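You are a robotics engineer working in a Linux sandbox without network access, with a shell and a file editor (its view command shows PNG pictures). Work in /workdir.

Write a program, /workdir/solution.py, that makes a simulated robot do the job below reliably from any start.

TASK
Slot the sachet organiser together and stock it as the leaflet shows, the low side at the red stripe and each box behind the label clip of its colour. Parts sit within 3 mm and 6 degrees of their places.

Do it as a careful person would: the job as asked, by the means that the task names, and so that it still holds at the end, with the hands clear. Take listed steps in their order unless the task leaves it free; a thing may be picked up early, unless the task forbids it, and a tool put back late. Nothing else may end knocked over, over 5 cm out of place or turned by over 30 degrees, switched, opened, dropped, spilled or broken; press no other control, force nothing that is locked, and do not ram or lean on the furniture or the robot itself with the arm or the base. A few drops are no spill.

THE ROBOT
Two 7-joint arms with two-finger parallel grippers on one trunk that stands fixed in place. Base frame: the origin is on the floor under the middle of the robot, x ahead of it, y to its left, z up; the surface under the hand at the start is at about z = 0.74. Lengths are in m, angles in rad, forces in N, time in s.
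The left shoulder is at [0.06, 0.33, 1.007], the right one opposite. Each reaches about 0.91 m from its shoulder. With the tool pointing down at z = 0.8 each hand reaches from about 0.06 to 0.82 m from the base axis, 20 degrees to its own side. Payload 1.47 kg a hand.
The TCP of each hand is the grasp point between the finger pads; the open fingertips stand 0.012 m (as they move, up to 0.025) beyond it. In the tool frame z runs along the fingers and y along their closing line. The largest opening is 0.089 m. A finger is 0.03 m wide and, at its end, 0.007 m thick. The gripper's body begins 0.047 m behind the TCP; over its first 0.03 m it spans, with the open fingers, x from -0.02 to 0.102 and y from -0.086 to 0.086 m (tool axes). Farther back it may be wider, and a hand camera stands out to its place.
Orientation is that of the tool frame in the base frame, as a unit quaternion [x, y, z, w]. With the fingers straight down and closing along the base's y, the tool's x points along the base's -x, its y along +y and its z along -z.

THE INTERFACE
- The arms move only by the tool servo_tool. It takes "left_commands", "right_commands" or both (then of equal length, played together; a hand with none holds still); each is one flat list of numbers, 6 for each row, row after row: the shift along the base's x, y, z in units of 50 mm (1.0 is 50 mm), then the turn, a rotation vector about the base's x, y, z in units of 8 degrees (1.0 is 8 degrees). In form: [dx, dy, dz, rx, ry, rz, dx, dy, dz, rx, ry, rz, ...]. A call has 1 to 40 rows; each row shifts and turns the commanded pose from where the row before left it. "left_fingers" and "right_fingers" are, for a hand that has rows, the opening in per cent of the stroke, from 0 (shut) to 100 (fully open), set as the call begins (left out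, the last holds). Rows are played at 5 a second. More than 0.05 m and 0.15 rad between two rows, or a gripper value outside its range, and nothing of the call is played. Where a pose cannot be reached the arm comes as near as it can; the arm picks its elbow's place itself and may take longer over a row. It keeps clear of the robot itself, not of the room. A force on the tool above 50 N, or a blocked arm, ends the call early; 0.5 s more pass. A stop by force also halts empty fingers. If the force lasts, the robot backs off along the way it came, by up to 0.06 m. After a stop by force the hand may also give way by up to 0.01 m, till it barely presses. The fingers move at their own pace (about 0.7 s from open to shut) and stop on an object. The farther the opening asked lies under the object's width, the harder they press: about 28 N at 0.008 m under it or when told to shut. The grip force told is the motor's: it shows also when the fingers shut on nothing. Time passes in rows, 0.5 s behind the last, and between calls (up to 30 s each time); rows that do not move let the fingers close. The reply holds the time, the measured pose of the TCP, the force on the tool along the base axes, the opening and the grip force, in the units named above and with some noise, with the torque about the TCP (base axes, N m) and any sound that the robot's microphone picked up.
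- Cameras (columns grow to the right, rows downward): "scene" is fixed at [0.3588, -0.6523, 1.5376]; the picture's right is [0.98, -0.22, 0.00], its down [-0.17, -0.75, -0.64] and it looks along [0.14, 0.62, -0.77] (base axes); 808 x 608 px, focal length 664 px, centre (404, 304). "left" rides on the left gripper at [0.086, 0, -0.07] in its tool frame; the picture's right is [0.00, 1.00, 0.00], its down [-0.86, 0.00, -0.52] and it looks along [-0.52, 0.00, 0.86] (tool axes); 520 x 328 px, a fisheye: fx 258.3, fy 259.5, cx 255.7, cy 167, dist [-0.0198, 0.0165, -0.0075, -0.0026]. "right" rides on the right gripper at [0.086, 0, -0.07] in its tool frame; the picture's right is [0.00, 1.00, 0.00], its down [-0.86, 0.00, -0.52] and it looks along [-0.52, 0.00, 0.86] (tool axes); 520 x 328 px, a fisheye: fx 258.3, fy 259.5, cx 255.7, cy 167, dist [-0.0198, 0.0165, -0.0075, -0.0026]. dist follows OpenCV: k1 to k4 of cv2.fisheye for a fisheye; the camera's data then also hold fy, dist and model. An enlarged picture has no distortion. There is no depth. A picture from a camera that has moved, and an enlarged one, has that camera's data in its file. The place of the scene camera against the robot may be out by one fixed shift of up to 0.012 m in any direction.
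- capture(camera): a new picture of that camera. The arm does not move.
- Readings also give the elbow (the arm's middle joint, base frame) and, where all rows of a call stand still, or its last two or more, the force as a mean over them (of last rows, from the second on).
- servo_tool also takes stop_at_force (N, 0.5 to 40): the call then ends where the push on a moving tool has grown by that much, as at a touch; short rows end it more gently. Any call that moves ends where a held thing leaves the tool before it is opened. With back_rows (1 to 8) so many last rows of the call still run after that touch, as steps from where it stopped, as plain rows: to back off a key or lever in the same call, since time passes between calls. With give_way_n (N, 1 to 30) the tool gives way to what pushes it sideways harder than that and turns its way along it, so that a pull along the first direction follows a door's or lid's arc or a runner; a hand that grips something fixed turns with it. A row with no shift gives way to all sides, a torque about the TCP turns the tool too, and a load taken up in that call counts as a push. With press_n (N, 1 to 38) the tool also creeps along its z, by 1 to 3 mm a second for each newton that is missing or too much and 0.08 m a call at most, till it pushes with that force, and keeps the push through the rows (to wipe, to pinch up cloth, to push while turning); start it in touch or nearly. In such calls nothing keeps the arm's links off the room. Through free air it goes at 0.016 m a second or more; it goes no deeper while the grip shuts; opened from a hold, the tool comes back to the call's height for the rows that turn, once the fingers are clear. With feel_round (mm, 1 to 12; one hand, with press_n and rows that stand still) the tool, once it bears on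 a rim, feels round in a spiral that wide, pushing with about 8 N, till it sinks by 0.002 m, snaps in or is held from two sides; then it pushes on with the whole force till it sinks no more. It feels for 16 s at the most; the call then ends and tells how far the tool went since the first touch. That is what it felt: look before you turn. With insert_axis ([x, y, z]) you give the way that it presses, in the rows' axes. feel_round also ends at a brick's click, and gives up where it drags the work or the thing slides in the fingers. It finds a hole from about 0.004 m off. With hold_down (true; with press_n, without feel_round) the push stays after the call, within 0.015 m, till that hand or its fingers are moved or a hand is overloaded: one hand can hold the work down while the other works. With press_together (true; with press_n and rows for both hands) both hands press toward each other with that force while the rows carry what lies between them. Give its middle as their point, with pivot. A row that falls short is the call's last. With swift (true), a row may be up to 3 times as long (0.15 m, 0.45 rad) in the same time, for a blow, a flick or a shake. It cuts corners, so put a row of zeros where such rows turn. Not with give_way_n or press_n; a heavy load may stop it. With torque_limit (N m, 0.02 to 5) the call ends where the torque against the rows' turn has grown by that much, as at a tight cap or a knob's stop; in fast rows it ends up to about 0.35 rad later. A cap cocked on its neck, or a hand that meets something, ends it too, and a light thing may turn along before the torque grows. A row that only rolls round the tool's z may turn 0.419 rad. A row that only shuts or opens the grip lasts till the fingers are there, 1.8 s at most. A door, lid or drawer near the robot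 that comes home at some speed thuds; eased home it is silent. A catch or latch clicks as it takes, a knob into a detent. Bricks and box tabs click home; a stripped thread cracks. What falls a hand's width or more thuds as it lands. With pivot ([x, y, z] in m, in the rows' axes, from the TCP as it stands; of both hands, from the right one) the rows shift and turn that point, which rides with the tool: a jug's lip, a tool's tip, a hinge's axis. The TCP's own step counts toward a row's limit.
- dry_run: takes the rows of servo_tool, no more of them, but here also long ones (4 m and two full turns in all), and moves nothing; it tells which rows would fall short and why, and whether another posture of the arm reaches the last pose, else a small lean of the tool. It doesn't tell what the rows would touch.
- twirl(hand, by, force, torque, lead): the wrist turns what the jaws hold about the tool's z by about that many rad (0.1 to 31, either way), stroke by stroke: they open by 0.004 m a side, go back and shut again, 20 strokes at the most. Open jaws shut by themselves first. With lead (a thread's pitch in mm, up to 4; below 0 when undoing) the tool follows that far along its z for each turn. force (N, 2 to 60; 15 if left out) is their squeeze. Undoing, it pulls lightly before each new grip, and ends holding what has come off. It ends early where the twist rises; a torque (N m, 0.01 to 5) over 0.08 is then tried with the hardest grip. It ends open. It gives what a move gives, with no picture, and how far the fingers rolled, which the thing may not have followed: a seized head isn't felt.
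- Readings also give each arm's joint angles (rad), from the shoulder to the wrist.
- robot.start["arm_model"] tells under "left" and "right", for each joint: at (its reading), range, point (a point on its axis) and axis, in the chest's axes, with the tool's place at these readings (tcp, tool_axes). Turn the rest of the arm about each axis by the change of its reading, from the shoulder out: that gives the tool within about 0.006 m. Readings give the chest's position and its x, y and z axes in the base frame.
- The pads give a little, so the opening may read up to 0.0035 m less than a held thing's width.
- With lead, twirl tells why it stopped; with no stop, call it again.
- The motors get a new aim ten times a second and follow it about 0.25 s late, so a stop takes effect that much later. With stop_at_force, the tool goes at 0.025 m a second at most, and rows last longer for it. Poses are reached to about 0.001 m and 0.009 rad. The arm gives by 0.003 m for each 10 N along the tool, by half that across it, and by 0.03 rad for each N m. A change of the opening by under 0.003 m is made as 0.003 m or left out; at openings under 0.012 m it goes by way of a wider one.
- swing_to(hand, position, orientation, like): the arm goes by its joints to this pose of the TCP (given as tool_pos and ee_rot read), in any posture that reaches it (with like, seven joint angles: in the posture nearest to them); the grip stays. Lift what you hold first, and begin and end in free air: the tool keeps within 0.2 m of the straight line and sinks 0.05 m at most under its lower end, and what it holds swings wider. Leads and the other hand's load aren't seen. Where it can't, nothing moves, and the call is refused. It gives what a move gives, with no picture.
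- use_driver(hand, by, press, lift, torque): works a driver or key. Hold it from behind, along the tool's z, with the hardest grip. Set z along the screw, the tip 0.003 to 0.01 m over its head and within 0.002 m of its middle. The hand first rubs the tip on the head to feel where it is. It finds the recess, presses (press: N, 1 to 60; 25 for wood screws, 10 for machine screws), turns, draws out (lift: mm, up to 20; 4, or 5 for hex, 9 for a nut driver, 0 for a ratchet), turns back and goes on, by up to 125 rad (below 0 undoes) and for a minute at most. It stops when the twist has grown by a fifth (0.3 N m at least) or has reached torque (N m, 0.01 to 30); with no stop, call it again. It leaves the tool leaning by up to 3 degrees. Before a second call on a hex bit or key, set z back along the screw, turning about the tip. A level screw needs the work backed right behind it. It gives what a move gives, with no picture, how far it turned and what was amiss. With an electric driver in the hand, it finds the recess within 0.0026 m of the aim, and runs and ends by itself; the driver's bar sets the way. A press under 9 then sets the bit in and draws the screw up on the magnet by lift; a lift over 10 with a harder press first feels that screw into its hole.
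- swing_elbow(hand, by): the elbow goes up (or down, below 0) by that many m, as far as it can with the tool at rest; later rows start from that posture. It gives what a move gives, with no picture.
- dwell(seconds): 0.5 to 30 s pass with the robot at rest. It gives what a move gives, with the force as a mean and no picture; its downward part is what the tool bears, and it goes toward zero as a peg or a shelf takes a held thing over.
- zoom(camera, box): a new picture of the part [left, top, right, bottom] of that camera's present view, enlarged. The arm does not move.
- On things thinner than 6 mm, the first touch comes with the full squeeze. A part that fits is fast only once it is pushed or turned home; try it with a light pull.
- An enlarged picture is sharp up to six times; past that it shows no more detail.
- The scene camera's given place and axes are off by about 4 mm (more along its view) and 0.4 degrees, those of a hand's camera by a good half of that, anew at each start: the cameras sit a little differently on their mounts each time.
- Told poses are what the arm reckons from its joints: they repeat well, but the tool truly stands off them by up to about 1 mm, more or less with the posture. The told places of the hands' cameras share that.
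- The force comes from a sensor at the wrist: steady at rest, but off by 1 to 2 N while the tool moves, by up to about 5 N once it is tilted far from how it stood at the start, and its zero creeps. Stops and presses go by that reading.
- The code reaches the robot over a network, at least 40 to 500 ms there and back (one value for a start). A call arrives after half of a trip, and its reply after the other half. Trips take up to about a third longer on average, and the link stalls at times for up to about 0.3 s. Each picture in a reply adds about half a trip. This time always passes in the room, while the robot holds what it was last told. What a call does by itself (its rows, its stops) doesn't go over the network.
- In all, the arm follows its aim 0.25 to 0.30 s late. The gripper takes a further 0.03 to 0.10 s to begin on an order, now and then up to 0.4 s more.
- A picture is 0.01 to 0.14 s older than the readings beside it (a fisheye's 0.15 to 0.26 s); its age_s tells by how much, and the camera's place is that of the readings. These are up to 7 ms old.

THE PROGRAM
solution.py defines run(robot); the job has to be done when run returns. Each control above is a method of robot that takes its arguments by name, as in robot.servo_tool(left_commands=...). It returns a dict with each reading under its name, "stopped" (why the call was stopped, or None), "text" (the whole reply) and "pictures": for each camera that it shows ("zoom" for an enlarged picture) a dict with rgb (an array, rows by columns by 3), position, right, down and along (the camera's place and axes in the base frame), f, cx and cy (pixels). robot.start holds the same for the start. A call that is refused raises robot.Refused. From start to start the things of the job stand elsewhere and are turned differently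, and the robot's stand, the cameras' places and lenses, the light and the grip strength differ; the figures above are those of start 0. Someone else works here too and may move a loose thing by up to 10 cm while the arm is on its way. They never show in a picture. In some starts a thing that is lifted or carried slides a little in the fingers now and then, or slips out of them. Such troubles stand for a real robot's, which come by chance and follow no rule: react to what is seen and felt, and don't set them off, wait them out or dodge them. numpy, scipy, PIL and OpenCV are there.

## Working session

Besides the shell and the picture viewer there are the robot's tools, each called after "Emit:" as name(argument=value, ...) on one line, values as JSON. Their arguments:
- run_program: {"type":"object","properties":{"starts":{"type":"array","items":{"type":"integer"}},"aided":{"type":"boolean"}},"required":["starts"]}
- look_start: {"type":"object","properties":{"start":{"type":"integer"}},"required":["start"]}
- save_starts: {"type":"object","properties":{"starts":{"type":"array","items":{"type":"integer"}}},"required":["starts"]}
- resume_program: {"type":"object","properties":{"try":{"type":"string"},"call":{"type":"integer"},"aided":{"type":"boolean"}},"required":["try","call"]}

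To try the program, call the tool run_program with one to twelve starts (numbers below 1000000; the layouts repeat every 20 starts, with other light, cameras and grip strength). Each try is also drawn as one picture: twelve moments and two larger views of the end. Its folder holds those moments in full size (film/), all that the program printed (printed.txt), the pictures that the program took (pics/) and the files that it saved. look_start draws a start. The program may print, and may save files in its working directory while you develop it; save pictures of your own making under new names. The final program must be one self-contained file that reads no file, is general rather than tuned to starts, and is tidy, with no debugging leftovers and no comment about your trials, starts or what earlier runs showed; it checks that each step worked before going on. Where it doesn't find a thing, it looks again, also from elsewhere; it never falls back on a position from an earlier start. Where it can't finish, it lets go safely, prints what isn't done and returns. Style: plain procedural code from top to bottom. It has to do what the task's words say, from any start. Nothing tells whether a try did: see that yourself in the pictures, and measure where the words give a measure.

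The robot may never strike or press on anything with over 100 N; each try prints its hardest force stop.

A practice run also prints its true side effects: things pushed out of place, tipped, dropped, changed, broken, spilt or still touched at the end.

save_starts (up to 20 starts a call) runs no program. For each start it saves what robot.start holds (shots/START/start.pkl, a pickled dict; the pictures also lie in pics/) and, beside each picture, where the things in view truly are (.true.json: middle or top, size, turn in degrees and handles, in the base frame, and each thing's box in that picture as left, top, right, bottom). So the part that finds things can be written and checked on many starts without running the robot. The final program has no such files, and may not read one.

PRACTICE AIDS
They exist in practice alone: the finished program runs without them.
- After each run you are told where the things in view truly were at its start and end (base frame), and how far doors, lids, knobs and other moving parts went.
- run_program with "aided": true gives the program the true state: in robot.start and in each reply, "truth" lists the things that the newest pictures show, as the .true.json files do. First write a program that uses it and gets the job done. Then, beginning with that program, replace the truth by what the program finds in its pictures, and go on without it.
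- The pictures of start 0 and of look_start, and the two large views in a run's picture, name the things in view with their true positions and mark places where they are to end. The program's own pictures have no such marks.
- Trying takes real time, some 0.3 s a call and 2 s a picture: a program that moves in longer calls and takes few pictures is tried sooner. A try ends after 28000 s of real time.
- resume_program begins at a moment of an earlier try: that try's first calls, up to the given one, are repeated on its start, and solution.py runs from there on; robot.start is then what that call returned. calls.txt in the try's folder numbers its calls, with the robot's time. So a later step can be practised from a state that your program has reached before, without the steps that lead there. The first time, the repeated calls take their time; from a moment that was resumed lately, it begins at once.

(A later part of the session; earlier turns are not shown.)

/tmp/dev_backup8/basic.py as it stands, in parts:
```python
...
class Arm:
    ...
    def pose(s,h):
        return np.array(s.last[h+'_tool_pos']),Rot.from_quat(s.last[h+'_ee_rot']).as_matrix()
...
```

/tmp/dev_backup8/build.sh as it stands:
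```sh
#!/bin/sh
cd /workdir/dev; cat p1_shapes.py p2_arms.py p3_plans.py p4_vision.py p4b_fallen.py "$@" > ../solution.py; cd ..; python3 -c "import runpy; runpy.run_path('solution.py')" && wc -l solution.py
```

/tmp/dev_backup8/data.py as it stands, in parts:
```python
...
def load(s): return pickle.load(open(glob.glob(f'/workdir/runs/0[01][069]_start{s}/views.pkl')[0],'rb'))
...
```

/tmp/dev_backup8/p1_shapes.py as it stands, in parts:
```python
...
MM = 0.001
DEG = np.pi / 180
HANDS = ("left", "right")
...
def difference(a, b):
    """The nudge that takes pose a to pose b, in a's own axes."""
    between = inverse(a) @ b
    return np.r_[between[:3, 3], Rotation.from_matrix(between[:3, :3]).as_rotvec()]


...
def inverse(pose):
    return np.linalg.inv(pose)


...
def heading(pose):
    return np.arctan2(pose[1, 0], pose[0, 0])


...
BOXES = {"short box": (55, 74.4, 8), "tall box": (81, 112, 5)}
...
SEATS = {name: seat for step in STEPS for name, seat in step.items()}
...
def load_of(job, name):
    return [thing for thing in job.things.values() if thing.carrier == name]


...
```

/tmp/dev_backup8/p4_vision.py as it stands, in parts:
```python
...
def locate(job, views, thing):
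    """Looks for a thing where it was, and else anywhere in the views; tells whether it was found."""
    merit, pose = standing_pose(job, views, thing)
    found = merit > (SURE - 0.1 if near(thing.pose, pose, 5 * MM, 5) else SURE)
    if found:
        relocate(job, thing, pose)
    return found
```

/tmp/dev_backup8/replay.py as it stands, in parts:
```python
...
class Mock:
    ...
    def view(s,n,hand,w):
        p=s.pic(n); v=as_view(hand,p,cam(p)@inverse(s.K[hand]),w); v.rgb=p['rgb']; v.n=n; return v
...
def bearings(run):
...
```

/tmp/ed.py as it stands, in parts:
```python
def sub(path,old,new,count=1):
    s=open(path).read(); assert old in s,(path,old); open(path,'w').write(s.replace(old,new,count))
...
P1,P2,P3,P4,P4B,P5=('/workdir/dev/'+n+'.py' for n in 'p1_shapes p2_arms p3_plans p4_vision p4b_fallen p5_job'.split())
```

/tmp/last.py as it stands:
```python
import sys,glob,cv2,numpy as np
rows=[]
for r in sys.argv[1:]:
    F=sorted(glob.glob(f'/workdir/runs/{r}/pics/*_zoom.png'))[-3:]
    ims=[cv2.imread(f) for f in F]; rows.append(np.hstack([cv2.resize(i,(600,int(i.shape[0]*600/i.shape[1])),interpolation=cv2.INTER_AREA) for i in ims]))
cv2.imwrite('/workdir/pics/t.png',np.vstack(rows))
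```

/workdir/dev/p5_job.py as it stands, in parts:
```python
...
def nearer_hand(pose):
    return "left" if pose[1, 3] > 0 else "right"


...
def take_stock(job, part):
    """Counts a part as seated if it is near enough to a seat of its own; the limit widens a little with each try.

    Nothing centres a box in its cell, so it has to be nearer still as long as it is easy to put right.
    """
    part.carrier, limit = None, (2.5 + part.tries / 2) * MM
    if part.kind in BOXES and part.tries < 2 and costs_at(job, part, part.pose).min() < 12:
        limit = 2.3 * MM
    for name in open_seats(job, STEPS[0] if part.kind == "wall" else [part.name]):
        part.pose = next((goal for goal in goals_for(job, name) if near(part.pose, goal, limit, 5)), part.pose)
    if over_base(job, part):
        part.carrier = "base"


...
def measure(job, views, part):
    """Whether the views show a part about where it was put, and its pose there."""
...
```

View /workdir/runs/042_start311/film.png

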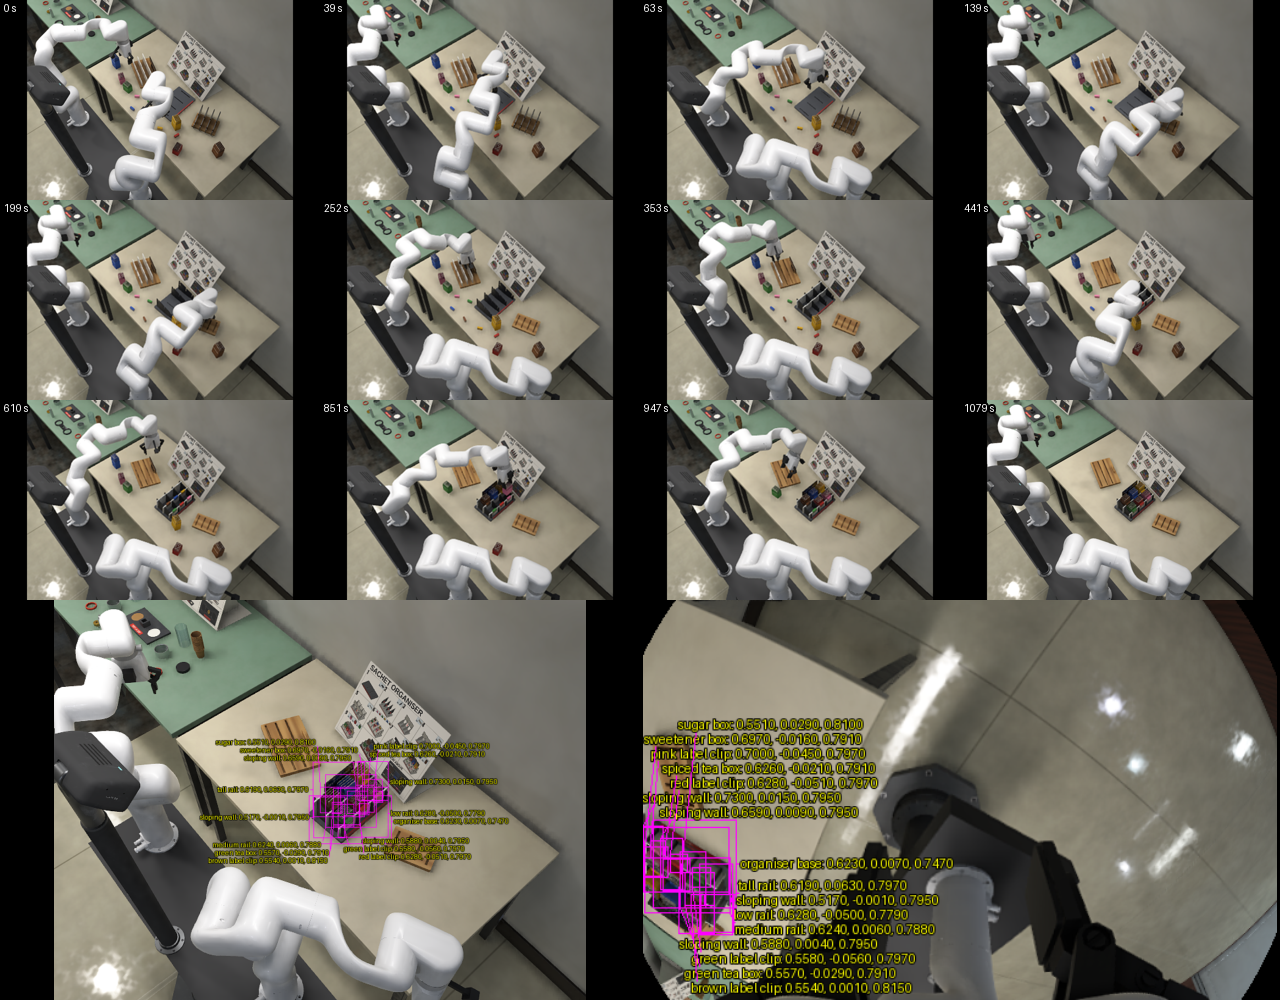

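```bash
cd /workdir; ls runs/042_start311 runs/042_start311/film; ls runs/042_start311/pics | tail -8; tail -60 runs/042_start311/calls.txt | awk '{printf "%s ", $0; if (NR%4==0) print ""}'; python3 /tmp/last.py 042_start311 042_start358; cat dev/replay.py; cat dev/t_box.py
```

```text
runs/042_start311:
calls.txt
film
film.png
pics
printed.txt
solution.py

runs/042_start311/film:
00_0s.png
01_39s.png
02_63s.png
03_139s.png
04_199s.png
05_252s.png
06_353s.png
07_441s.png
08_610s.png
09_851s.png
10_947s.png
11_1079s.png
490_zoom.json
490_zoom.png
501_zoom.json
501_zoom.png
503_zoom.json
503_zoom.png
505_zoom.json
505_zoom.png
395 928.9 s servo_tool 396 929.0 s zoom 397 931.8 s swing_to 398 931.9 s zoom 
399 934.5 s swing_to 400 934.6 s zoom 401 940.9 s swing_to 402 942.0 s servo_tool 
403 942.1 s zoom 404 943.5 s servo_tool 405 945.8 s swing_to 406 946.9 s servo_tool 
407 947.0 s zoom 408 948.4 s servo_tool 409 950.7 s swing_to 410 951.8 s servo_tool 
411 951.9 s zoom 412 957.1 s servo_tool 413 959.4 s swing_to 414 963.6 s swing_to 
415 965.5 s servo_tool 416 965.6 s zoom 417 967.3 s servo_tool 418 973.0 s servo_tool 
419 974.6 s servo_tool 420 983.4 s servo_tool 421 985.3 s servo_tool 422 985.4 s zoom 
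423 991.4 s servo_tool 424 991.5 s zoom 425 998.6 s servo_tool 426 1000.9 s servo_tool 
427 1002.4 s servo_tool 428 1004.1 s servo_tool 429 1007.4 s swing_to 430 1010.4 s swing_to 
431 1010.6 s zoom 432 1013.7 s swing_to 433 1013.8 s zoom 434 1016.9 s swing_to 
435 1017.0 s zoom 436 1025.8 s swing_to 437 1029.5 s swing_to 438 1031.3 s servo_tool 
439 1031.5 s zoom 440 1035.6 s servo_tool 441 1040.6 s servo_tool 442 1042.2 s servo_tool 
443 1049.8 s servo_tool 444 1052.0 s servo_tool 445 1053.5 s servo_tool 446 1056.0 s servo_tool 
447 1059.7 s swing_to 448 1063.5 s swing_to 449 1063.7 s zoom 450 1067.5 s swing_to 
451 1067.7 s zoom 452 1070.8 s swing_to 453 1071.0 s zoom 454 1078.6 s swing_to 
import sys,glob,json,pickle,time; sys.path.insert(0,'/workdir/dev')
from PIL import Image
exec(''.join(open(f'/workdir/dev/{p}.py').read() for p in ('p1_shapes','p2_arms','p3_plans','p4_vision','p4b_fallen','p5_job','truth')))
def cam(p):
    T=np.eye(4); T[:3]=np.column_stack([p[k] for k in ('right','down','along','position')]); return T
def tp(r,h):
    T=shift(*r[h+'_tool_pos']); T[:3,:3]=Rotation.from_quat(r[h+'_ee_rot']).as_matrix(); return T
class Mock:
    class Refused(Exception): pass
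    def __init__(s,run):
        s.run=run; s.start=pickle.load(open('/workdir/shots/%s/start.pkl'%run.split('start')[1],'rb'))
        s.L=[l.split() for l in open(f'/workdir/runs/{run}/calls.txt') if l[0].isdigit()]
        Z=[int(l[0]) for l in s.L if l[3]=='zoom']; s.F=dict(zip(Z,sorted(glob.glob(f'/workdir/runs/{run}/pics/*_zoom.png'))))
        s.pose={h:tp(s.start,h) for h in HANDS}; s.K={h:inverse(s.pose[h])@cam(s.start['pictures'][h]) for h in HANDS}; s.w={h:0.089 for h in HANDS}; s.n=0
    def pic(s,n):
        p=json.load(open(s.F[n][:-3]+'json')); p['rgb']=np.array(Image.open(s.F[n]).convert('RGB')); return p
    def view(s,n,hand,w):
        p=s.pic(n); v=as_view(hand,p,cam(p)@inverse(s.K[hand]),w); v.rgb=p['rgb']; v.n=n; return v
    def reply(s,kind,h):
        s.n+=1; assert s.L[s.n-1][3]==kind,(s.n,kind)
        if s.n+1 in s.F:
            T=cam(s.pic(s.n+1))@inverse(s.K[h])
            if distance(T,s.pose[h])<0.01: s.pose[h]=T
            else: print('off',s.n,distance(T,s.pose[h]))
        r={'stopped':None}
        for h in HANDS: r[h+'_tool_pos']=s.pose[h][:3,3]; r[h+'_ee_rot']=Rotation.from_matrix(s.pose[h][:3,:3]).as_quat(); r[h+'_width']=s.w[h]
        return r
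    def swing_to(s,hand,position,orientation,like):
        s.pose[hand]=tp({'a_tool_pos':position,'a_ee_rot':orientation},'a'); return s.reply('swing_to',hand)
    def servo_tool(s,**k):
        h='left' if 'left_commands' in k else 'right'; T=s.pose[h].copy()
        for r in np.reshape(k[h+'_commands'],(-1,6)): T[:3,3]+=r[:3]*0.05; T[:3,:3]=turn(*r[3:]*8*DEG)[:3,:3]@T[:3,:3]
        s.pose[h]=T
        if h+'_fingers' in k: s.w[h]=k[h+'_fingers']*STROKE/100
        return s.reply('servo_tool',h)
    def zoom(s,camera,box):
        s.n+=1; return {'pictures':{'zoom':s.pic(s.n)}}
def bearings(run):
    f=f'/tmp/bear_{run}.pkl'; robot=Mock(run)
    job=SimpleNamespace(robot=robot,reply=robot.start,things=all_things(),hand='left',aims={},casts={},mounts={h:np.eye(4) for h in HANDS})
    job.aims={h:tool_pose(job,h) for h in HANDS}
    try:
        job.mounts,job.casts,T=pickle.load(open(f,'rb')); job.things={k:new_thing(k,*v) for k,v in T.items()}
    except FileNotFoundError:
        get_bearings(job); pickle.dump((job.mounts,job.casts,{k:(t.kind,t.pose,t.carrier) for k,t in job.things.items()}),open(f,'wb'))
    return job
def draw(job,view,members,others=(),k=1,img=None,c=(0,255,0)):
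    if img is None: img=cv2.resize(np.uint8(255*(view.rgb/255.)**0.6),None,fx=k,fy=k,interpolation=cv2.INTER_CUBIC)
    P=np.concatenate([apply(t.pose,t.model.points) for t in members]); P=P[in_sight(job,view,P,list(members)+list(others)+[view.gripper])]
    for u in (project(job,view,P)+0.5)*k: cv2.circle(img,(int(u[0]),int(u[1])),1,c,-1)
    return img
if __name__=='__main__':
    import cProfile,pstats
    pr=cProfile.Profile(); pr.enable(); job=bearings(sys.argv[1]); pr.disable()
    print({h:(difference(np.eye(4),job.mounts[h])/([MM]*3+[DEG]*3)).round(2) for h in HANDS})
    d=json.load(open('/workdir/shots/%s/pics/000_scene.true.json'%sys.argv[1].split('start')[1])); d=d if isinstance(d,list) else d.get('things',d)
    T=things_from_truth(d)
    for n,t in T.items():
        if t.kind!='wall': print(n,((job.things[n].pose-t.pose)[:3,3]/MM).round(1),end='; ')
    pstats.Stats(pr).sort_stats('tottime').print_stats(14)
exec(open('/workdir/dev/vis.py').read())
import re,glob
def box_model2(body,height,rows,dz):
    solids = [block((-28, 28), (-20, 20), (0, body)), block((-25.5, 25.5), (-17, 17), (body, height+dz))]
    lines=[[(-25.5,y,height+dz),(25.5,y,height+dz)] for y in np.linspace(-16.5,16.5,rows)]
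    return model(block_edges(solids[0]) + outline((-25.5, 25.5), (-17, 17), height+dz)[2:]+lines, solids, solids)
VAR={'old':(MODELS['short box'],MODELS['tall box']),'rows':(box_model2(55,75,8,0),box_model2(81,112,5,0)),'rows-.7':(box_model2(55,75,8,-.7),box_model2(81,112,5,-.7))}
def e(t,pose,T):
    d=difference(pose,T.pose); return np.r_[d[:2]/MM,wrap(2*(heading(T.pose)-heading(pose)))/2/DEG]
runs=sys.argv[1:] or ('017_start72','017_start79','016_start42','016_start43','016_start44','016_start45','016_start48','016_start50')
R={k:[] for k in VAR}; S={k:[] for k in VAR}
for run in runs:
    for l in open(f'runs/{run}/log.txt'):
        m=re.search(r'(locate|measure) = (\w+ box) v(\d+) (True|\d)',l)
        if not m or int(m[3])<20: continue
        n=int(m[3]); job,v=rec(run,n); t=job.things[m[2]]
        if m[2] not in v.truth: continue
        V=[v] if m[1]=='locate' else [rec(run,k)[1] for k in (n-2,n-1,n)]
        if m[1]=='measure': locate(job,V,job.things['base'])
        out=''
        for k,(s,tl) in VAR.items():
            for b in job.things.values():
                if 'box' in b.kind: b.model=s if b.kind=='short box' else tl
            ch,su=fit(job,V,[t],all_but(job,[t]),level(14,23) if m[1]=='locate' else level(7,10))
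            (R if m[1]=='locate' else S)[k].append(np.r_[e(t,ch@t.pose,v.truth[m[2]]),su])
np.set_printoptions(precision=2,suppress=True,linewidth=150)
for D in (R,S):
    for k,x in D.items(): x=np.array(x); print(k,len(x),'std',x[:,:3].std(0),'max',np.abs(x[:,:3]).max(0),'sup',x[:,3].mean().round(2),x[:,3].min().round(2))
```

View /workdir/pics/t.png

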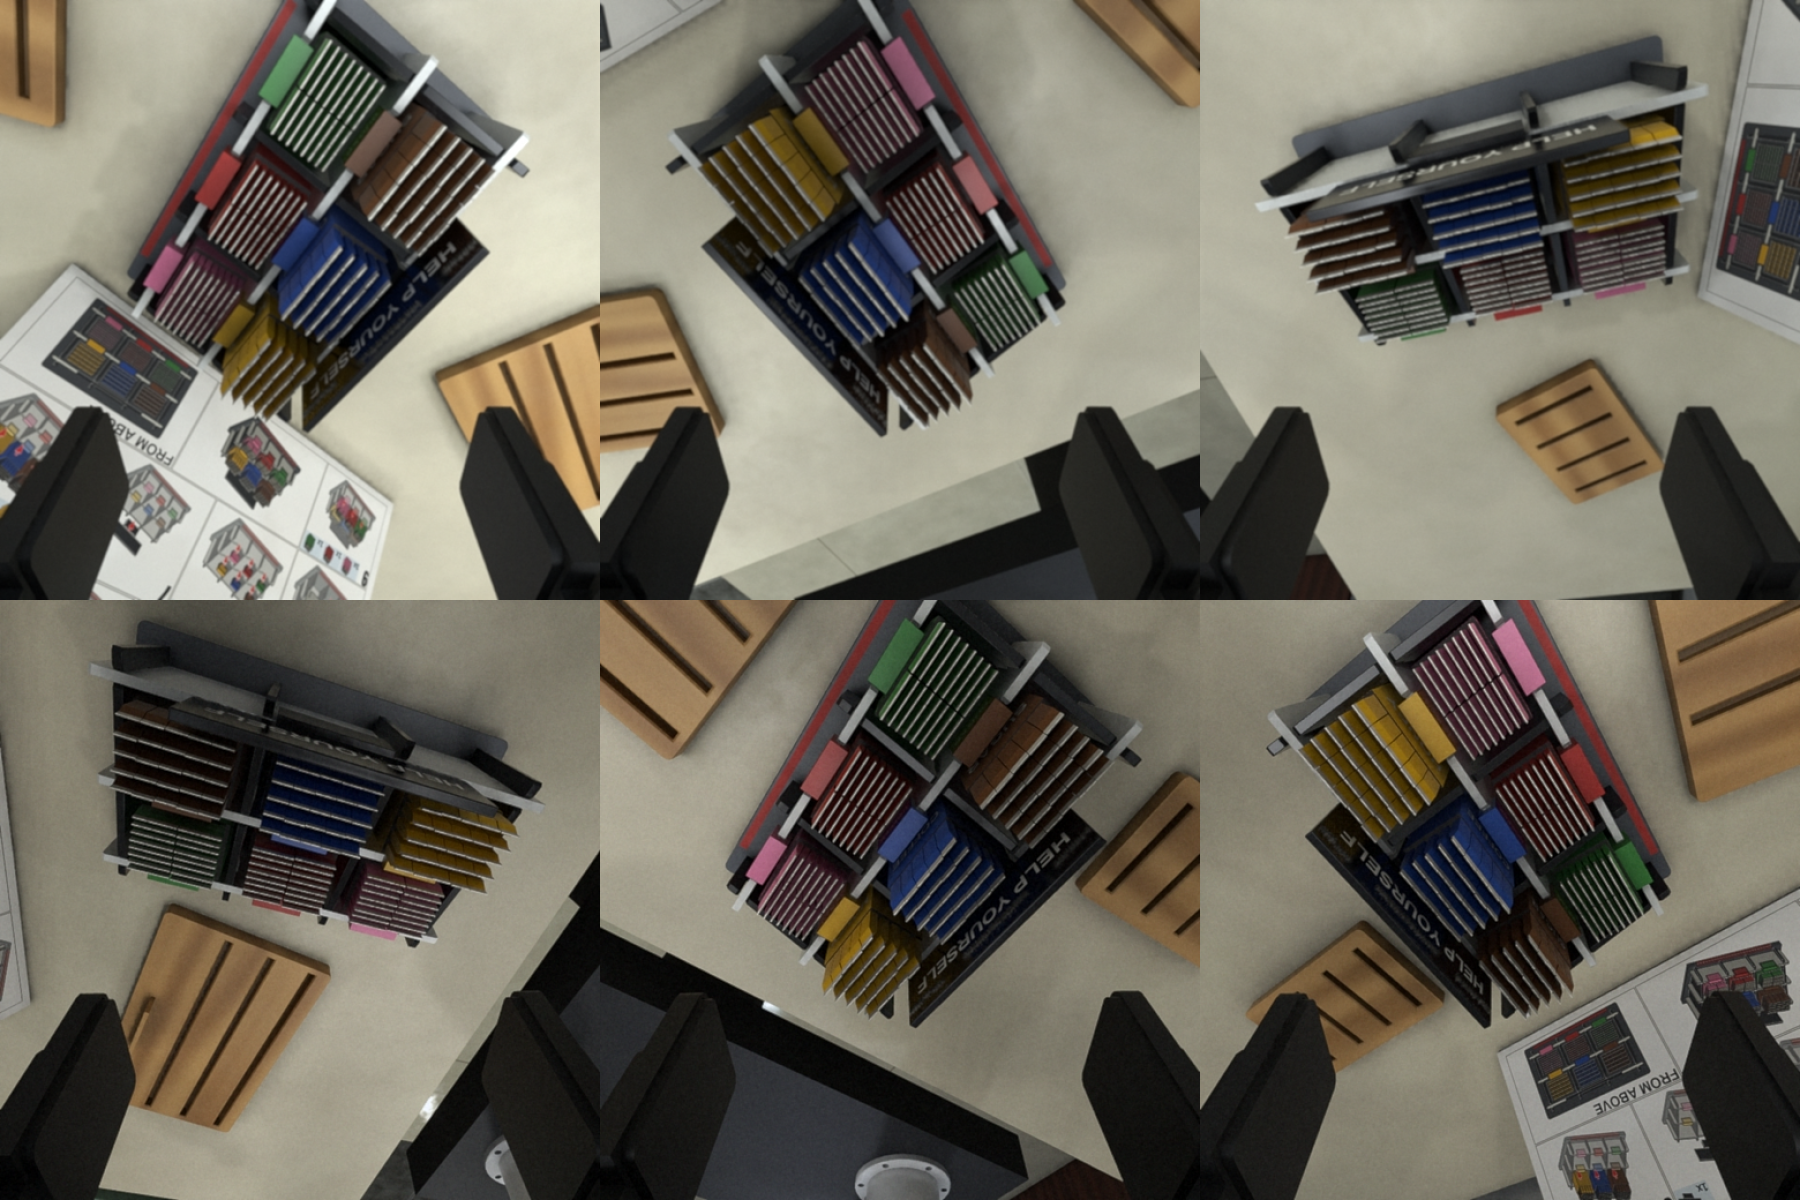

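```bash
cd /workdir; cat dev/t_insp.py; cat dev/x8.py; ls shots | tr '\n' ' '; grep -n "def fit_seams" -A34 dev/p4_vision.py; grep -n "SEATS" dev/p1_shapes.py
```

```text
exec(open('/workdir/dev/vis.py').read())
for run,last in (('017_start72',(89,101)),('017_start79',(87,101))):
  for n in last:
    job,v=rec(run,n); V=[rec(run,k)[1] for k in (n-2,n-1,n)]; locate(job,V,job.things['base'])
    for t in load_of(job,'base'):
        if 'box' in t.kind:
            out=[]; t0=time.time()
            for p in (t.pose,t.pose@shift(0.004,-0.005),t.pose@shift(z=0.01),t.pose@shift(z=-0.03)):
                ch,s=fit_seams(job,V,placed(t,p),all_but(job,[t])); d=difference(t.pose,ch@p); out.append('%.2f (%.1f %.1f|%.1f)'%(s,d[0]/MM,d[1]/MM,d[5]/DEG))
            T=v.truth; tr=''
            if t.name in T: d=difference(t.pose,T[t.name].pose); tr='true %.1f %.1f'%(d[0]/MM,d[1]/MM)
            print(run[-2:],n,t.name,out[0],tr,'|',out[1],out[2][:4],out[3][:4],'%.1fs'%((time.time()-t0)/4))

GOALS=[('right', [[-0.866488, -0.017071, 0.498907, 0.393175], [-0.013902, 0.999853, 0.010067, 0.264462], [-0.499005, 0.001787, -0.866597, 0.995], [0.0, 0.0, 0.0, 1.0]]), ('right', [[0.353553, -0.707107, 0.612372, 0.344577], [-0.353553, -0.707107, -0.612372, 0.095423], [0.866025, 0.0, -0.5, 0.957], [0.0, 0.0, 0.0, 1.0]]), ('right', [[-0.427215, 0.866586, 0.257908, 0.18153], [0.749558, 0.498972, -0.434959, -0.174779], [-0.505618, 0.007496, -0.862725, 0.957], [0.0, 0.0, 0.0, 1.0]]), ('right', [[0.635296, -0.772269, 0.0, 0.259945], [-0.772269, -0.635296, 0.0, 0.306721], [0.0, -0.0, -1.0, 0.957], [0.0, 0.0, 0.0, 1.0]])]
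def try_swing(job,hand,goal):
    angles = np.clip(posture(hand, goal)[0], -3.05, 3.05)
    try:
        job.reply = job.robot.swing_to(hand=hand, position=goal[:3, 3].tolist(), like=angles.tolist(), orientation=Rotation.from_matrix(goal[:3, :3]).as_quat().tolist())
    except job.robot.Refused as e:
        print('   refused',e); return False
    job.aims[hand]=goal; print('   swung',job.reply['stopped'],np.round(job.reply[hand+'_joint angles'],2),angles.round(2)); return True
def run(robot):
    job = SimpleNamespace(robot=robot, reply=robot.start, things={'a':new_thing('base','base',shift(0.5,0,0.85))}, hand="left", aims={}, casts={}, mounts={})
    job.aims = {hand: tool_pose(job, hand) for hand in HANDS}
    park(job,'left')
    for hand,goal in GOALS:
        goal=np.array(goal); park(job,hand); print('goal',goal[:3,3].round(3))
        if try_swing(job,hand,goal): continue
        path=glide(hand,job.aims[hand],goal); half=path[len(path)//2].copy(); half[0,3]=max(half[0,3],0.45)
        print('  half',half[:3,3].round(2))
        try_swing(job,hand,eased(hand,half))
        if not try_swing(job,hand,goal):
            print('  glide',follow(job,hand,glide(hand,job.aims[hand],goal)),job.reply['text'][:400].replace('\n',' | '),np.round(job.reply[hand+'_tool_pos'],3))
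        print('  back'); 
        if not try_swing(job,hand,shift(0.25, 0.62 * SIDES[hand], 1.08) @ pointing_down(SIDES[hand])): park(job,hand)
    hand,goal=GOALS[0]; goal=np.array(goal); park(job,hand)
    print('  plain glide',follow(job,hand,glide(hand,job.aims[hand],goal)),job.reply['text'][:700].replace('\n',' | '),np.round(job.reply[hand+'_tool_pos'],3),np.round(job.reply[hand+'_joint angles'],2))
0 1 10 11 12 13 14 15 16 17 18 19 2 214 216 3 350 4 5 6 7 8 9 236:def fit_seams(job, views, box, others):
237-    """How well white seams stand out in the views when a standing box is slid onto them, and its pose there."""
238-    height, rows = BOXES[box.kind][1:]
239-    seams = np.array(list(product(np.linspace(-25, 25, 26), np.linspace(-16.5, 16.5, rows), [height]))) * MM
240-    steps = np.array(list(product(range(-10, 11), range(-10, 11), [0], [0], [0], range(-4, 5)))) * level(0.6, 2)
241-    poses, contrasts = box.pose @ nudges(steps), []
242-    for view in views:
243-        seen = seams[in_sight(job, view, apply(box.pose, seams), [view.gripper, *others])]
244-        if len(seen):
245-            points = [np.insert(seen + (0, y * MM / (rows - 1), 0), 3, 1, 1) for y in (0, -16.5, 16.5)]
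246-            on, *off = (sample(view.smooth.min(2), project(job, view, row @ poses[:, :3].swapaxes(1, 2)))
247-                        for row in points)
248-            contrasts.append(np.tanh(2 * (on - np.mean(off, 0)) / (on + 10)))
249-    scores = np.hstack([np.zeros((len(poses), 1)), *contrasts]).mean(1)
250-    return max(scores.max(), 0) ** 2, poses[scores.argmax()]
251-
252-
253-def calibrate(job, hand, views, base):
254-    """Finds how a hand's camera really sits from its views of the base and of its own finger pads."""
255-    prior = np.array([8 * MM, 8 * MM, 0, 0, 0, 3 * DEG] + [3 * MM] * 3 + [0.05 * DEG] * 3)
256-    sights = []
257-    for view in views:
258-        pads = SimpleNamespace(kind="pads", pose=view.gripper.pose, model=pads_model(view.opening))
259-        for thing, spread in ((base, [10, 10, 4, 0, 0, 3 * DEG / MM]), (pads, [5, 5, 5, 0, 0, 0])):
260-            change = fit(job, [view], [thing], [], np.array(spread) * MM)[0]
261-            sights.append((view, thing, difference(thing.pose, change @ thing.pose)))
262-    for reach in (14 * MM, 2 * MM):
263-        profiles, rates, expected = [], [], []
264-        for view, thing, offset in sights:
265-            profile = edge_profiles(job, view, [thing], [], reach)
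266-            if profile:
267-                own = motion(profile, thing.pose)
268-                profiles.append(profile)
269-                rates.append(np.hstack([own * (thing is base), -motion(profile, camera_of(job, view))]))
270-                expected.append(own @ offset * (reach > 2 * MM))
290:SEATS = {name: seat for step in STEPS for name, seat in step.items()}
308:    goal = job.things["base"].pose @ SEATS[name]
318:    names = [part.name for name in SEATS if (part := seated(job, name))]
329:    goal = job.things["base"].pose @ SEATS[name]
```

Emit:
save_starts(starts=[311,358])

```text
shots/311: start.pkl, pics/000_scene.true.json, pics/000_right.true.json, pics/000_left.true.json
shots/358: start.pkl, pics/000_scene.true.json, pics/000_right.true.json, pics/000_left.true.json
```

```bash
cd /workdir; cat > /tmp/insp.py <<'EOF'
import sys,os
os.environ['OMP_NUM_THREADS']='1'
src=open('/workdir/dev/replay.py').read().split("if __name__")[0]
exec(src)
run=sys.argv[1]
job=bearings(run); R=Mock(run)
print({h:(difference(np.eye(4),job.mounts[h])/([MM]*3+[DEG]*3)).round(2) for h in HANDS})
base=job.things['base']; print('base',base.pose[:3,3].round(4),round(heading(base.pose)/DEG,2))
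walls=[t for t in job.things.values() if t.kind=='wall']
for n in SEATS:
    t=walls.pop() if 'slot' in n else job.things[n]
    t.pose=base.pose@SEATS[n]; t.carrier='base'
Z=sorted(R.F)
sets=[Z[-3:]]+[[int(a) for a in s.split(',')] for s in sys.argv[2:]]
for S in sets:
    hand=nearer_hand(base.pose)
    V=[R.view(n,hand,0.089) for n in S]
    print(S,locate(job,V,base),base.pose[:3,3].round(4),round(heading(base.pose)/DEG,2))
    for t in load_of(job,'base'):
        if t.kind in BOXES or t.kind in('clip','header'):
            ok,p=measure(job,V,t); d=(inverse(t.pose)@p); print('  ',t.name,ok,(d[:3,3]/MM).round(1),round(np.linalg.norm(d[:2,3])/MM,1),round(heading(d)/DEG,1))
EOF
OMP_NUM_THREADS=1 python3 /tmp/insp.py 042_start311 431,433,435; python3 -c "
import json
d=json.load(open('shots/311/pics/000_scene.true.json')); d=d if isinstance(d,list) else d.get('things',d); print(d[0])"
```

```text
{'left': array([ 1.98, -2.43, -2.56,  0.04, -0.15, -0.09]), 'right': array([-1.53, -1.31, -1.97, -0.07, -0.3 , -0.18])}
base [0.623  0.0066 0.74  ] 4.42
[449, 451, 453] True [0.6234 0.0055 0.74  ] 4.44
   header True [-0.1 -0.2 -0.2] 0.2 -0.1
   blue box True [ 1.2 -1.2  0. ] 1.7 0.0
   green box True [ 1.8 -1.8  0. ] 2.5 0.0
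   yellow box True [-1.2  1.2  0. ] 1.7 0.0
   pink box True [0.6 0.6 0. ] 0.8 0.0
   red box True [0.6 1.2 0. ] 1.3 0.0
   brown box True [1.8 0.  0. ] 1.8 0.0
   blue clip True [ 0.3  0.3 -1.2] 0.4 -0.2
   green clip True [0.8 0.4 0.6] 0.9 -0.1
   yellow clip True [ 0.5  0.2 -0.4] 0.6 0.1
   pink clip True [ 0.6  0.4 -0. ] 0.7 0.2
   red clip True [ 0.5  0.3 -0.1] 0.6 -0.1
   brown clip True [0.8 0.6 1. ] 1.0 -0.1
[431, 433, 435] True [0.6235 0.0054 0.74  ] 4.57
   header True [ 0.  -0.1 -0.6] 0.1 -0.2
   blue box True [ 1.2 -1.2  0. ] 1.7 0.0
   green box True [ 1.8 -1.8  0. ] 2.5 0.0
   yellow box True [-1.2  1.2  0. ] 1.7 0.0
   pink box True [ 0.6 -1.8  0. ] 1.9 0.0
   red box True [0.6 1.2 0. ] 1.3 0.0
   brown box True [1.8 0.6 0. ] 1.9 0.0
   blue clip True [ 0.3  0.3 -1.2] 0.4 0.1
   green clip True [0.7 0.5 0.4] 0.8 0.2
   yellow clip True [ 0.5  0.1 -0.5] 0.5 -0.2
   pink clip True [0.4 0.2 0.2] 0.4 -0.2
   red clip True [ 0.3  0.3 -0. ] 0.5 -0.1
   brown clip True [0.8 0.7 0.9] 1.0 0.0
{'name': 'organiser base', 'centre': [0.623, 0.007, 0.747], 'size': [0.25, 0.16, 0.014], 'yaw': 4.0, 'tilt': 0, 'foot_top_z': [0.74, 0.754], 'box': [419, 263, 512, 370]}
```

```bash
cd /workdir; cat /tmp/tl.py; python3 /tmp/tl.py 042_start311 380 453 6; sed -n 370,396p runs/042_start311/calls.txt | tr '\n' ';'
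```

```text
import sys,glob,cv2,numpy as np
r=sys.argv[1]; lo,hi=int(sys.argv[2]),int(sys.argv[3]); cols=int(sys.argv[4]) if len(sys.argv)>4 else 3
L=[l.split() for l in open(f'/workdir/runs/{r}/calls.txt') if l[0].isdigit()]
Z=[int(l[0]) for l in L if l[3]=='zoom']; F=sorted(glob.glob(f'/workdir/runs/{r}/pics/*_zoom.png'))
ims=[]
for c,f in zip(Z,F):
    if lo<=c<=hi:
        im=cv2.imread(f); w=1500//cols; im=cv2.resize(im,(w,int(im.shape[0]*w/im.shape[1])),interpolation=cv2.INTER_AREA); cv2.putText(im,str(c),(5,20),0,0.7,(0,255,255),2); ims.append(im)
h=max(i.shape[0] for i in ims); ims=[np.pad(i,((0,h-i.shape[0]),(0,0),(0,0))) for i in ims]
while len(ims)%cols: ims.append(0*ims[0])
cv2.imwrite('/workdir/pics/t.png',np.vstack([np.hstack(ims[i:i+cols]) for i in range(0,len(ims),cols)])); print(len(Z),len(F),len(ims))
113 113 18
370 871.7 s swing_to;371 872.8 s servo_tool;372 872.9 s zoom;373 874.0 s servo_tool;374 879.8 s servo_tool;375 881.5 s servo_tool;376 885.2 s servo_tool;377 885.3 s zoom;378 891.5 s servo_tool;379 891.6 s zoom;380 898.7 s servo_tool;381 901.1 s servo_tool;382 902.6 s servo_tool;383 905.1 s servo_tool;384 907.8 s swing_to;385 910.6 s swing_to;386 912.5 s servo_tool;387 912.6 s zoom;388 913.6 s servo_tool;389 919.3 s servo_tool;390 920.8 s servo_tool;391 922.3 s servo_tool;392 923.4 s servo_tool;393 925.1 s servo_tool;394 927.8 s swing_to;395 928.9 s servo_tool;396 929.0 s zoom;
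```

View /workdir/pics/t.png

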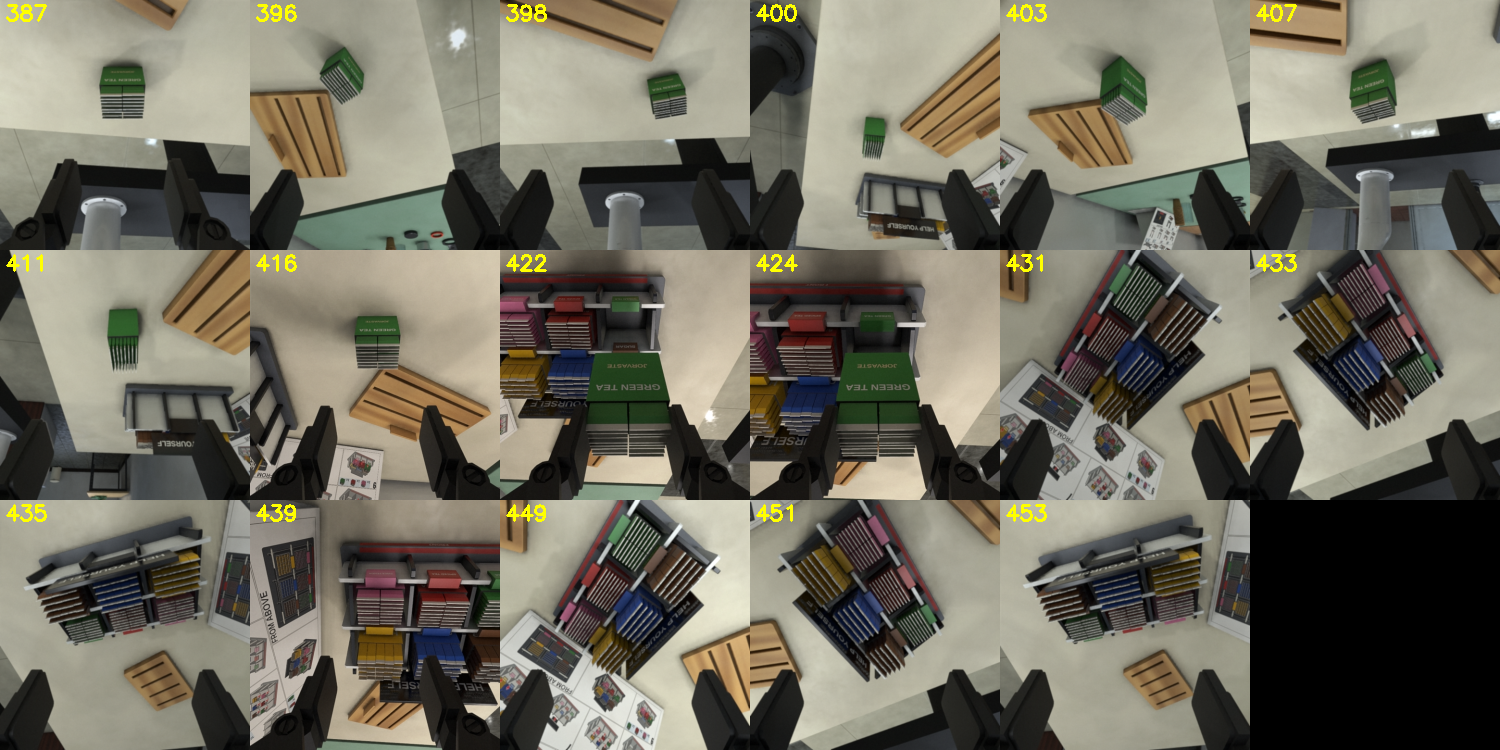

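```bash
cd /workdir; grep -n "tries" dev/p*.py; cat dev/p3_plans.py | sed -n 150,330p
```

```text
dev/p1_shapes.py:295:                           tries=0, misses=[], checked=False)
dev/p3_plans.py:244:        if relay.cost == np.inf and part.tries < MOST_TRIES:
dev/p3_plans.py:317:    if stuck.carrier not in RACKS and stuck.tries < MOST_TRIES:
dev/p4_vision.py:345:        tries = [try_pose(job, views, members, others, pose) for pose in guesses(job, views, thing, others)]
dev/p4_vision.py:346:        best = surest([best, *(find for find in tries if find[0] > 1.25 * best[0])])
dev/p5_job.py:98:    part.carrier, limit = None, (2.5 + part.tries / 2) * MM
dev/p5_job.py:99:    if part.kind in BOXES and part.tries < 2 and costs_at(job, part, part.pose).min() < 12:
dev/p5_job.py:330:        plan.part.tries = 0
dev/p5_job.py:391:    plan.part.tries += 1


def cheapest(costs):
    return np.unravel_index(np.argmin(costs), np.shape(costs))


def new_plan(part, cost, hand, grip, goal, way):
    return SimpleNamespace(part=part, cost=cost, hand=HANDS[hand], grip=grips_for(part.kind)[grip], goal=goal,
                           way=way, choice=(hand, grip))


def directly(job, part, takes, goals, puts):
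    """One hand takes the part to one of the goals."""
    costs = takes + puts + np.array([[0.2 * (hand != job.hand)] for hand in HANDS])
    goal, hand, grip = cheapest(costs)
    return new_plan(part, costs.min(), hand, grip, goals[goal], "directly")


def free_places(job, part, stuck=None):
    """The three roomiest places on the table among the things, away from any stuck part, at eight headings."""
    middles = np.array([thing.pose[:2, 3] for thing in job.things.values() if thing.carrier not in HANDS])
    points = GRID[::4, ::4].reshape(-1, 2)
    points = points[np.all((points > middles.min(0)) & (points < np.minimum(middles.max(0), (0.62, 1))), 1)]
    points = points[np.abs(points[:, 1]) < 0.45]
    others = np.concatenate([apply(thing.pose, thing.model.points) for thing in all_but(job, [part])])
    room = np.minimum(cKDTree(others[:, :2]).query(points)[0], 0.09) - 0.05 * np.abs(points[:, 1])
    if stuck:
        room[np.linalg.norm(points - middle_pose(stuck)[:2, 3], axis=1) < 0.25] = -1
    for _ in range(3):
        best = points[room.argmax()]
        room[np.linalg.norm(points - best, axis=1) < 0.15] = -1
        yield from (shift(*best, TABLE) @ turn(z=yaw * DEG) for yaw in range(0, 360, 45))


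def table_costs(job, part, pose):
    """The costs of the grips on a part that rests on the table, with the room that it has there itself."""
    room = gap(apply(pose, part.model.points), obstacles(job, part, pose))
    return costs_at(job, part, pose) + crowding(room - 5 * MM)


def by_table(job, part, takes, puts, stuck=None):
    """A hand sets the part down where it can be taken better, and no less upright than it was."""
    poses, tippings, plans = grip_poses(part.kind), [], []
    for rest in rests(part.kind):
        slopes = (rest @ poses)[:, 2]
        handy = (slopes[:, 0] > -0.6) & (np.abs(slopes[:, 1]) < 0.1) & (slopes[:, 2] < -0.6)
        tippings.append(np.where(handy, 1 - rest[2, 2], 2))
    for place, rest in product(free_places(job, part, stuck), rests(part.kind)):
        if rest[2, 2] > part.pose[2, 2] - 0.7:
            there = table_costs(job, part, place @ rest)
            lying = np.min(puts, (0, 2))[::-1, None] if part.kind in PLATES else 30 * np.min(tippings, 0)
            onward = there + (puts if rest[2, 2] > 0.9 else 30 * (1 - rest[2, 2]) + lying)
            cost = (takes + there).min() + min(onward.min(), 150)
            plans.append(new_plan(part, cost, *cheapest(takes + there), place @ rest, "by table"))
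    return min(plans, key=lambda plan: plan.cost)


def by_hand(job, part, takes, goals, puts):
    """One hand takes the part and passes it to the other one, which takes it to one of the goals."""
    tips = [turn()] + [turn(*angle * DEG * axis) for angle in (-90, -45, 45, 90) for axis in np.eye(3)[:2]]
    meetings = np.array([shift(x, 0, skyline(job) + 0.16) @ turn(z=yaw * DEG) @ tip @ shift(*-middle_of(part.kind))
                         for x, yaw, tip in product((0.36, 0.46), range(0, 360, 30), tips)])
    tools = meetings[:, None] @ grip_poses(part.kind)
    wrists = tools[..., 1, 3] - 0.2 * tools[..., 1, 2]
    there = [efforts(hand, tools) + np.where(wrists * SIDES[hand] > 0.02, 0, np.inf) for hand in HANDS]
    options = []
    for giver, a in np.argwhere(takes < np.inf):
        costs = takes[giver, a] + there[giver][:, [a]] + there[1 - giver] + puts[:, 1 - giver].min(0)
        options += [(cost, giver, a, b, costs[:, b].argmin()) for b, cost in enumerate(costs.min(0)) if cost < np.inf]
    for cost, giver, a, b, meeting in sorted(options):
        if side_by_side(part.kind, a, b):
            plan = new_plan(part, cost, giver, a, meetings[meeting], "by hand")
            plan.then = new_plan(part, cost, 1 - giver, b, goals[puts[:, 1 - giver, b].argmin()], "directly")
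            return plan
    return new_plan(part, np.inf, 0, 0, None, "by hand")


@cache
def side_by_side(kind, a, b):
    """Whether two hands have room for each other with these two grips on a part."""
    first, second = (grips_for(kind)[i] for i in (a, b))
    if distance(first.pose @ shift(z=-0.2), second.pose @ shift(z=-0.2)) < 0.2:
        return False
    solids = gripper_model(round(first.opening / MM)).hulls @ inverse(first.pose)
    return gap(points_of(second.pose, second.opening), solids) > 0.015


def choose(job, part, board, goals):
    """The best plan for bringing the part to one of the goals on a board; its cost is endless if there is none."""
    takes = costs_at(job, part, part.pose)
    puts = np.array([costs_at(job, part, goal, ENTRY[part.kind] + 5 * MM, False) for goal in goals])
    plan = directly(job, part, takes, goals, puts)
    if plan.cost > 12 and takes.min() < np.inf and puts.min() < np.inf:
        relay = by_hand(job, part, takes, goals, puts) if part.kind in PLATES else by_table(job, part, takes, puts)
        if relay.cost == np.inf and part.tries < MOST_TRIES:
            relay = by_table(job, part, takes, puts)
        relay.cost += 8
        plan = min(plan, relay, key=lambda option: option.cost)
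    plan.board = job.things[board]
    return plan


def plan_for(job, name):
    """The best plan for filling a seat; of the walls, any will do, but one that is out of its rack goes first."""
    parts = [part for part in strays_of(job) + spare_parts(job) if part.kind == "wall"]
    plans = [choose(job, part, "base", goals_for(job, name))
             for part in ([job.things[name]] if name in job.things else parts)]
    return min(plans, key=lambda plan: (plan.cost == np.inf, plan.part.carrier in RACKS, plan.cost))


def plan_away(job, part, stuck):
    """The best plan for getting a part out of the way: a plate off the base into its rack, else onto the table."""
    for rack, places in RACKS.items():
        for home in [job.things[rack].pose @ place for name, _, place in places if name == part.name]:
            plan = choose(job, part, rack, [home, home @ turn(z=np.pi)])
            if part.carrier == "base" and plan.cost < np.inf:
                return plan
    return by_table(job, part, costs_at(job, part, part.pose), np.zeros((1, 2, 1)), stuck)


def pushing_tools(points, way):
    """Poses of a shut hand with its fingertips just behind a part's points, and how far off its middle each is."""
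    tools, lanes = [], []
    for lane, spin, lean in product((0, -12 * MM, 12 * MM), range(0, 360, 45), range(-40, 41, 20)):
        ahead = points[np.argsort(np.abs(np.cross(points - points.mean(0), way)[:, 2] - lane))[:len(points) // 12]]
        rear = ahead[ahead @ way < np.min(ahead @ way) + 4 * MM].mean(0)
        tool = pointing_down(np.arctan2(way[1], way[0]) + spin * DEG, lean * DEG)
        hand = points_of(tool, 0)
        tips = hand[hand[:, 2] < hand[:, 2].min() + 5 * MM]
        foot = np.r_[tips[:, :2].mean(0), tips[:, 2].min() + 1.5 * MM] + way * np.ptp(tips @ way) / 2
        tools.append(shift(*rear - foot - 10 * MM * way) @ tool)
        lanes.append(abs(lane) / (4 * MM) + spin % 90 / 15)
    return np.array(tools), np.array(lanes)


def by_push(job, part):
    """A hand with shut fingers shoves a fallen part along to where it has more room, or is easier to reach."""
    points, solids = apply(part.pose, part.model.points), obstacles(job, part, part.pose)
    own, best = part.model.hulls @ inverse(part.pose), new_plan(part, np.inf, 0, 0, None, "by push")
    for bearing, length in product(np.arange(0, 360, 15) * DEG, (0.04, 0.08)):
        way = turn(z=heading(part.pose) + bearing)[:3, 0]
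        slides = np.array([shift(*way * t) for t in np.linspace(0, length, 9)])
        rooms, goal = [gap(apply(slide, points), solids) for slide in slides], slides[-1] @ part.pose
        x, y, _ = apply(slides[-1], points.mean(0))
        if min(rooms) < min(rooms[0], 0) - 2 * MM or (x - 0.5) * way[0] > 0.2 * abs(way[0]) + 1e-3:
            continue
        tools, costs = pushing_tools(points, way)
        paths = np.array([shift(z=0.04), *slides, shift(*way * (length + 10 * MM))])[:, None] @ tools
        costs = (costs + [efforts(hand, paths[[0, 1, -1]]).max(0) for hand in HANDS] + 3 * shunned(part, goal, tools)
                 + min(costs_at(job, part, goal).min(), 25) - 100 * min(rooms[-1], 0.05)
                 + 60 * np.hypot(x - 0.5, 0.35 * y) + 4 * abs(np.sin(2 * bearing)))
        for hand, i in np.argwhere(costs < best.cost):
            if costs[hand, i] < best.cost and gap(points_of(tools[i], 0), own) > 2 * MM:
                cost = costs[hand, i] + crowding(min(room_for(pose, 0, solids) for pose in paths[:, i])) / 2
                if cost < best.cost:
                    best = new_plan(part, cost, hand, 0, goal, "by push")
                    best.path = paths[:, i]
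    return best


def room_making(job, stuck, undo):
    """Plans for freeing a part: the parts round it go first where that helps, else a shove does."""
    blockers = sorted(neighbours(job, stuck, 0.08) + undo, key=lambda part: gap_between(part, stuck))
    plans = [plan for part in blockers if (plan := plan_away(job, part, stuck)).cost < np.inf]
    left = all_but(job, [plan.part for plan in plans] + (load_of(job, "base") if undo else []))
    if costs_at(SimpleNamespace(things=dict(enumerate(left))), stuck, stuck.pose).min() < np.inf:
        yield from plans
    if stuck.carrier not in RACKS and stuck.tries < MOST_TRIES:
        yield by_push(job, stuck)
    yield from plans


def next_plans(job, step):
    """Plans for the next move, the most wanted first: to fill the hardest seat, or else to make room for that."""
    plans = sorted((plan_for(job, name) for name in open_seats(job, step)), key=lambda plan: -plan.cost)
    strays = strays_of(job)
    yield from (plan for plan in plans if not strays or any(plan.part is stray for stray in strays))
    yield from (plan_away(job, stray, stray) for stray in strays)
    last = max((i for i, names in enumerate(STEPS) if len(open_seats(job, names)) < len(names)), default=-1)
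    undo = STEPS[last] if last > (-1 if strays else STEPS.index(step)) else []
    yield from room_making(job, (strays or [plans[0].part])[0], [part for name in undo if (part := seated(job, name))])
```

```bash
cd /workdir; python3 - <<'EOF'
exec(open('/tmp/ed.py').read())
sub(P1,'tries=0, misses=[]','tries=0, corrections=0, misses=[]')
sub(P5,'''    """Counts a part as seated if it is near enough to a seat of its own; the limit widens a little with each try.
''','''    """Counts a part as seated if it is near enough to a seat of its own; each correction widens the limit a little.
''')
sub(P5,'''None, (2.5 + part.tries / 2) * MM
    if part.kind in BOXES and part.tries < 2 and''','''None, (3 + part.corrections / 3) * MM
    if part.kind in BOXES and part.corrections < 3 and''')
sub(P5,'''    plan.part.tries += 1
''','''    plan.part.tries += 1
    plan.part.corrections += plan.part.carrier == "base"
''')
EOF
sh dev/build.sh p5_job.py; python3 /tmp/lint.py; diff /tmp/clean_v3.py solution.py; cp solution.py /tmp/clean_v4.py; sed -n 286,345p dev/p1_shapes.py; grep -n "def near" -A4 dev/p1_shapes.py
```

```text
1802 solution.py
long []
unused top {'run'}
unused local footprints {'count'}
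unused local best_places {'score'}
295c295
<                            tries=0, misses=[], checked=False)
---
>                            tries=0, corrections=0, misses=[], checked=False)
1468c1468
<     """Counts a part as seated if it is near enough to a seat of its own; the limit widens a little with each try.
---
>     """Counts a part as seated if it is near enough to a seat of its own; each correction widens the limit a little.
1472,1473c1472,1473
<     part.carrier, limit = None, (2.5 + part.tries / 2) * MM
<     if part.kind in BOXES and part.tries < 2 and costs_at(job, part, part.pose).min() < 12:
---
>     part.carrier, limit = None, (3 + part.corrections / 3) * MM
>     if part.kind in BOXES and part.corrections < 3 and costs_at(job, part, part.pose).min() < 12:
1765a1766
>     plan.part.corrections += plan.part.carrier == "base"
    ]


STEPS = leaflet()
SEATS = {name: seat for step in STEPS for name, seat in step.items()}


def new_thing(name, kind, pose, carrier=None):
    return SimpleNamespace(name=name, kind=kind, model=MODELS[kind], pose=pose, carrier=carrier,
                           tries=0, corrections=0, misses=[], checked=False)


def placed(thing, pose):
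    return SimpleNamespace(**{**vars(thing), "pose": pose})


def load_of(job, name):
    return [thing for thing in job.things.values() if thing.carrier == name]


def seated(job, name):
    """The part that is in the seat of this name, if any."""
    goal = job.things["base"].pose @ SEATS[name]
    return next((part for part in load_of(job, "base") if distance(part.pose, goal) < 0.1 * MM), None)


def open_seats(job, names):
    return [name for name in names if not seated(job, name)]


def strays_of(job):
    """The parts that are on the base, but not in a seat."""
    names = [part.name for name in SEATS if (part := seated(job, name))]
    return [part for part in load_of(job, "base") if part.name not in names]


def spare_parts(job):
    """The parts that are on the table or in a rack."""
    return [part for part in job.things.values() if part.kind not in BOARDS and part.carrier in (None, *RACKS)]


def goals_for(job, name):
    """The poses in which a part fills a seat: a wall has just one, the others may be either way round."""
    goal = job.things["base"].pose @ SEATS[name]
    return [goal, goal @ turn(z=np.pi)] if name in job.things else [goal]


def all_but(job, things):
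    return [other for other in job.things.values() if all(other.name != thing.name for thing in things)]


def corners_of(thing):
    return apply(thing.pose, thing.model.corners)


def middle_of(kind):
    corners = MODELS[kind].corners
    return (corners.min(0) + corners.max(0)) / 2


57:def near(a, b, reach, degrees):
58-    step = difference(a, b)
59-    return np.linalg.norm(step[:3]) < reach and np.linalg.norm(step[3:]) < degrees * DEG
60-
61-
```

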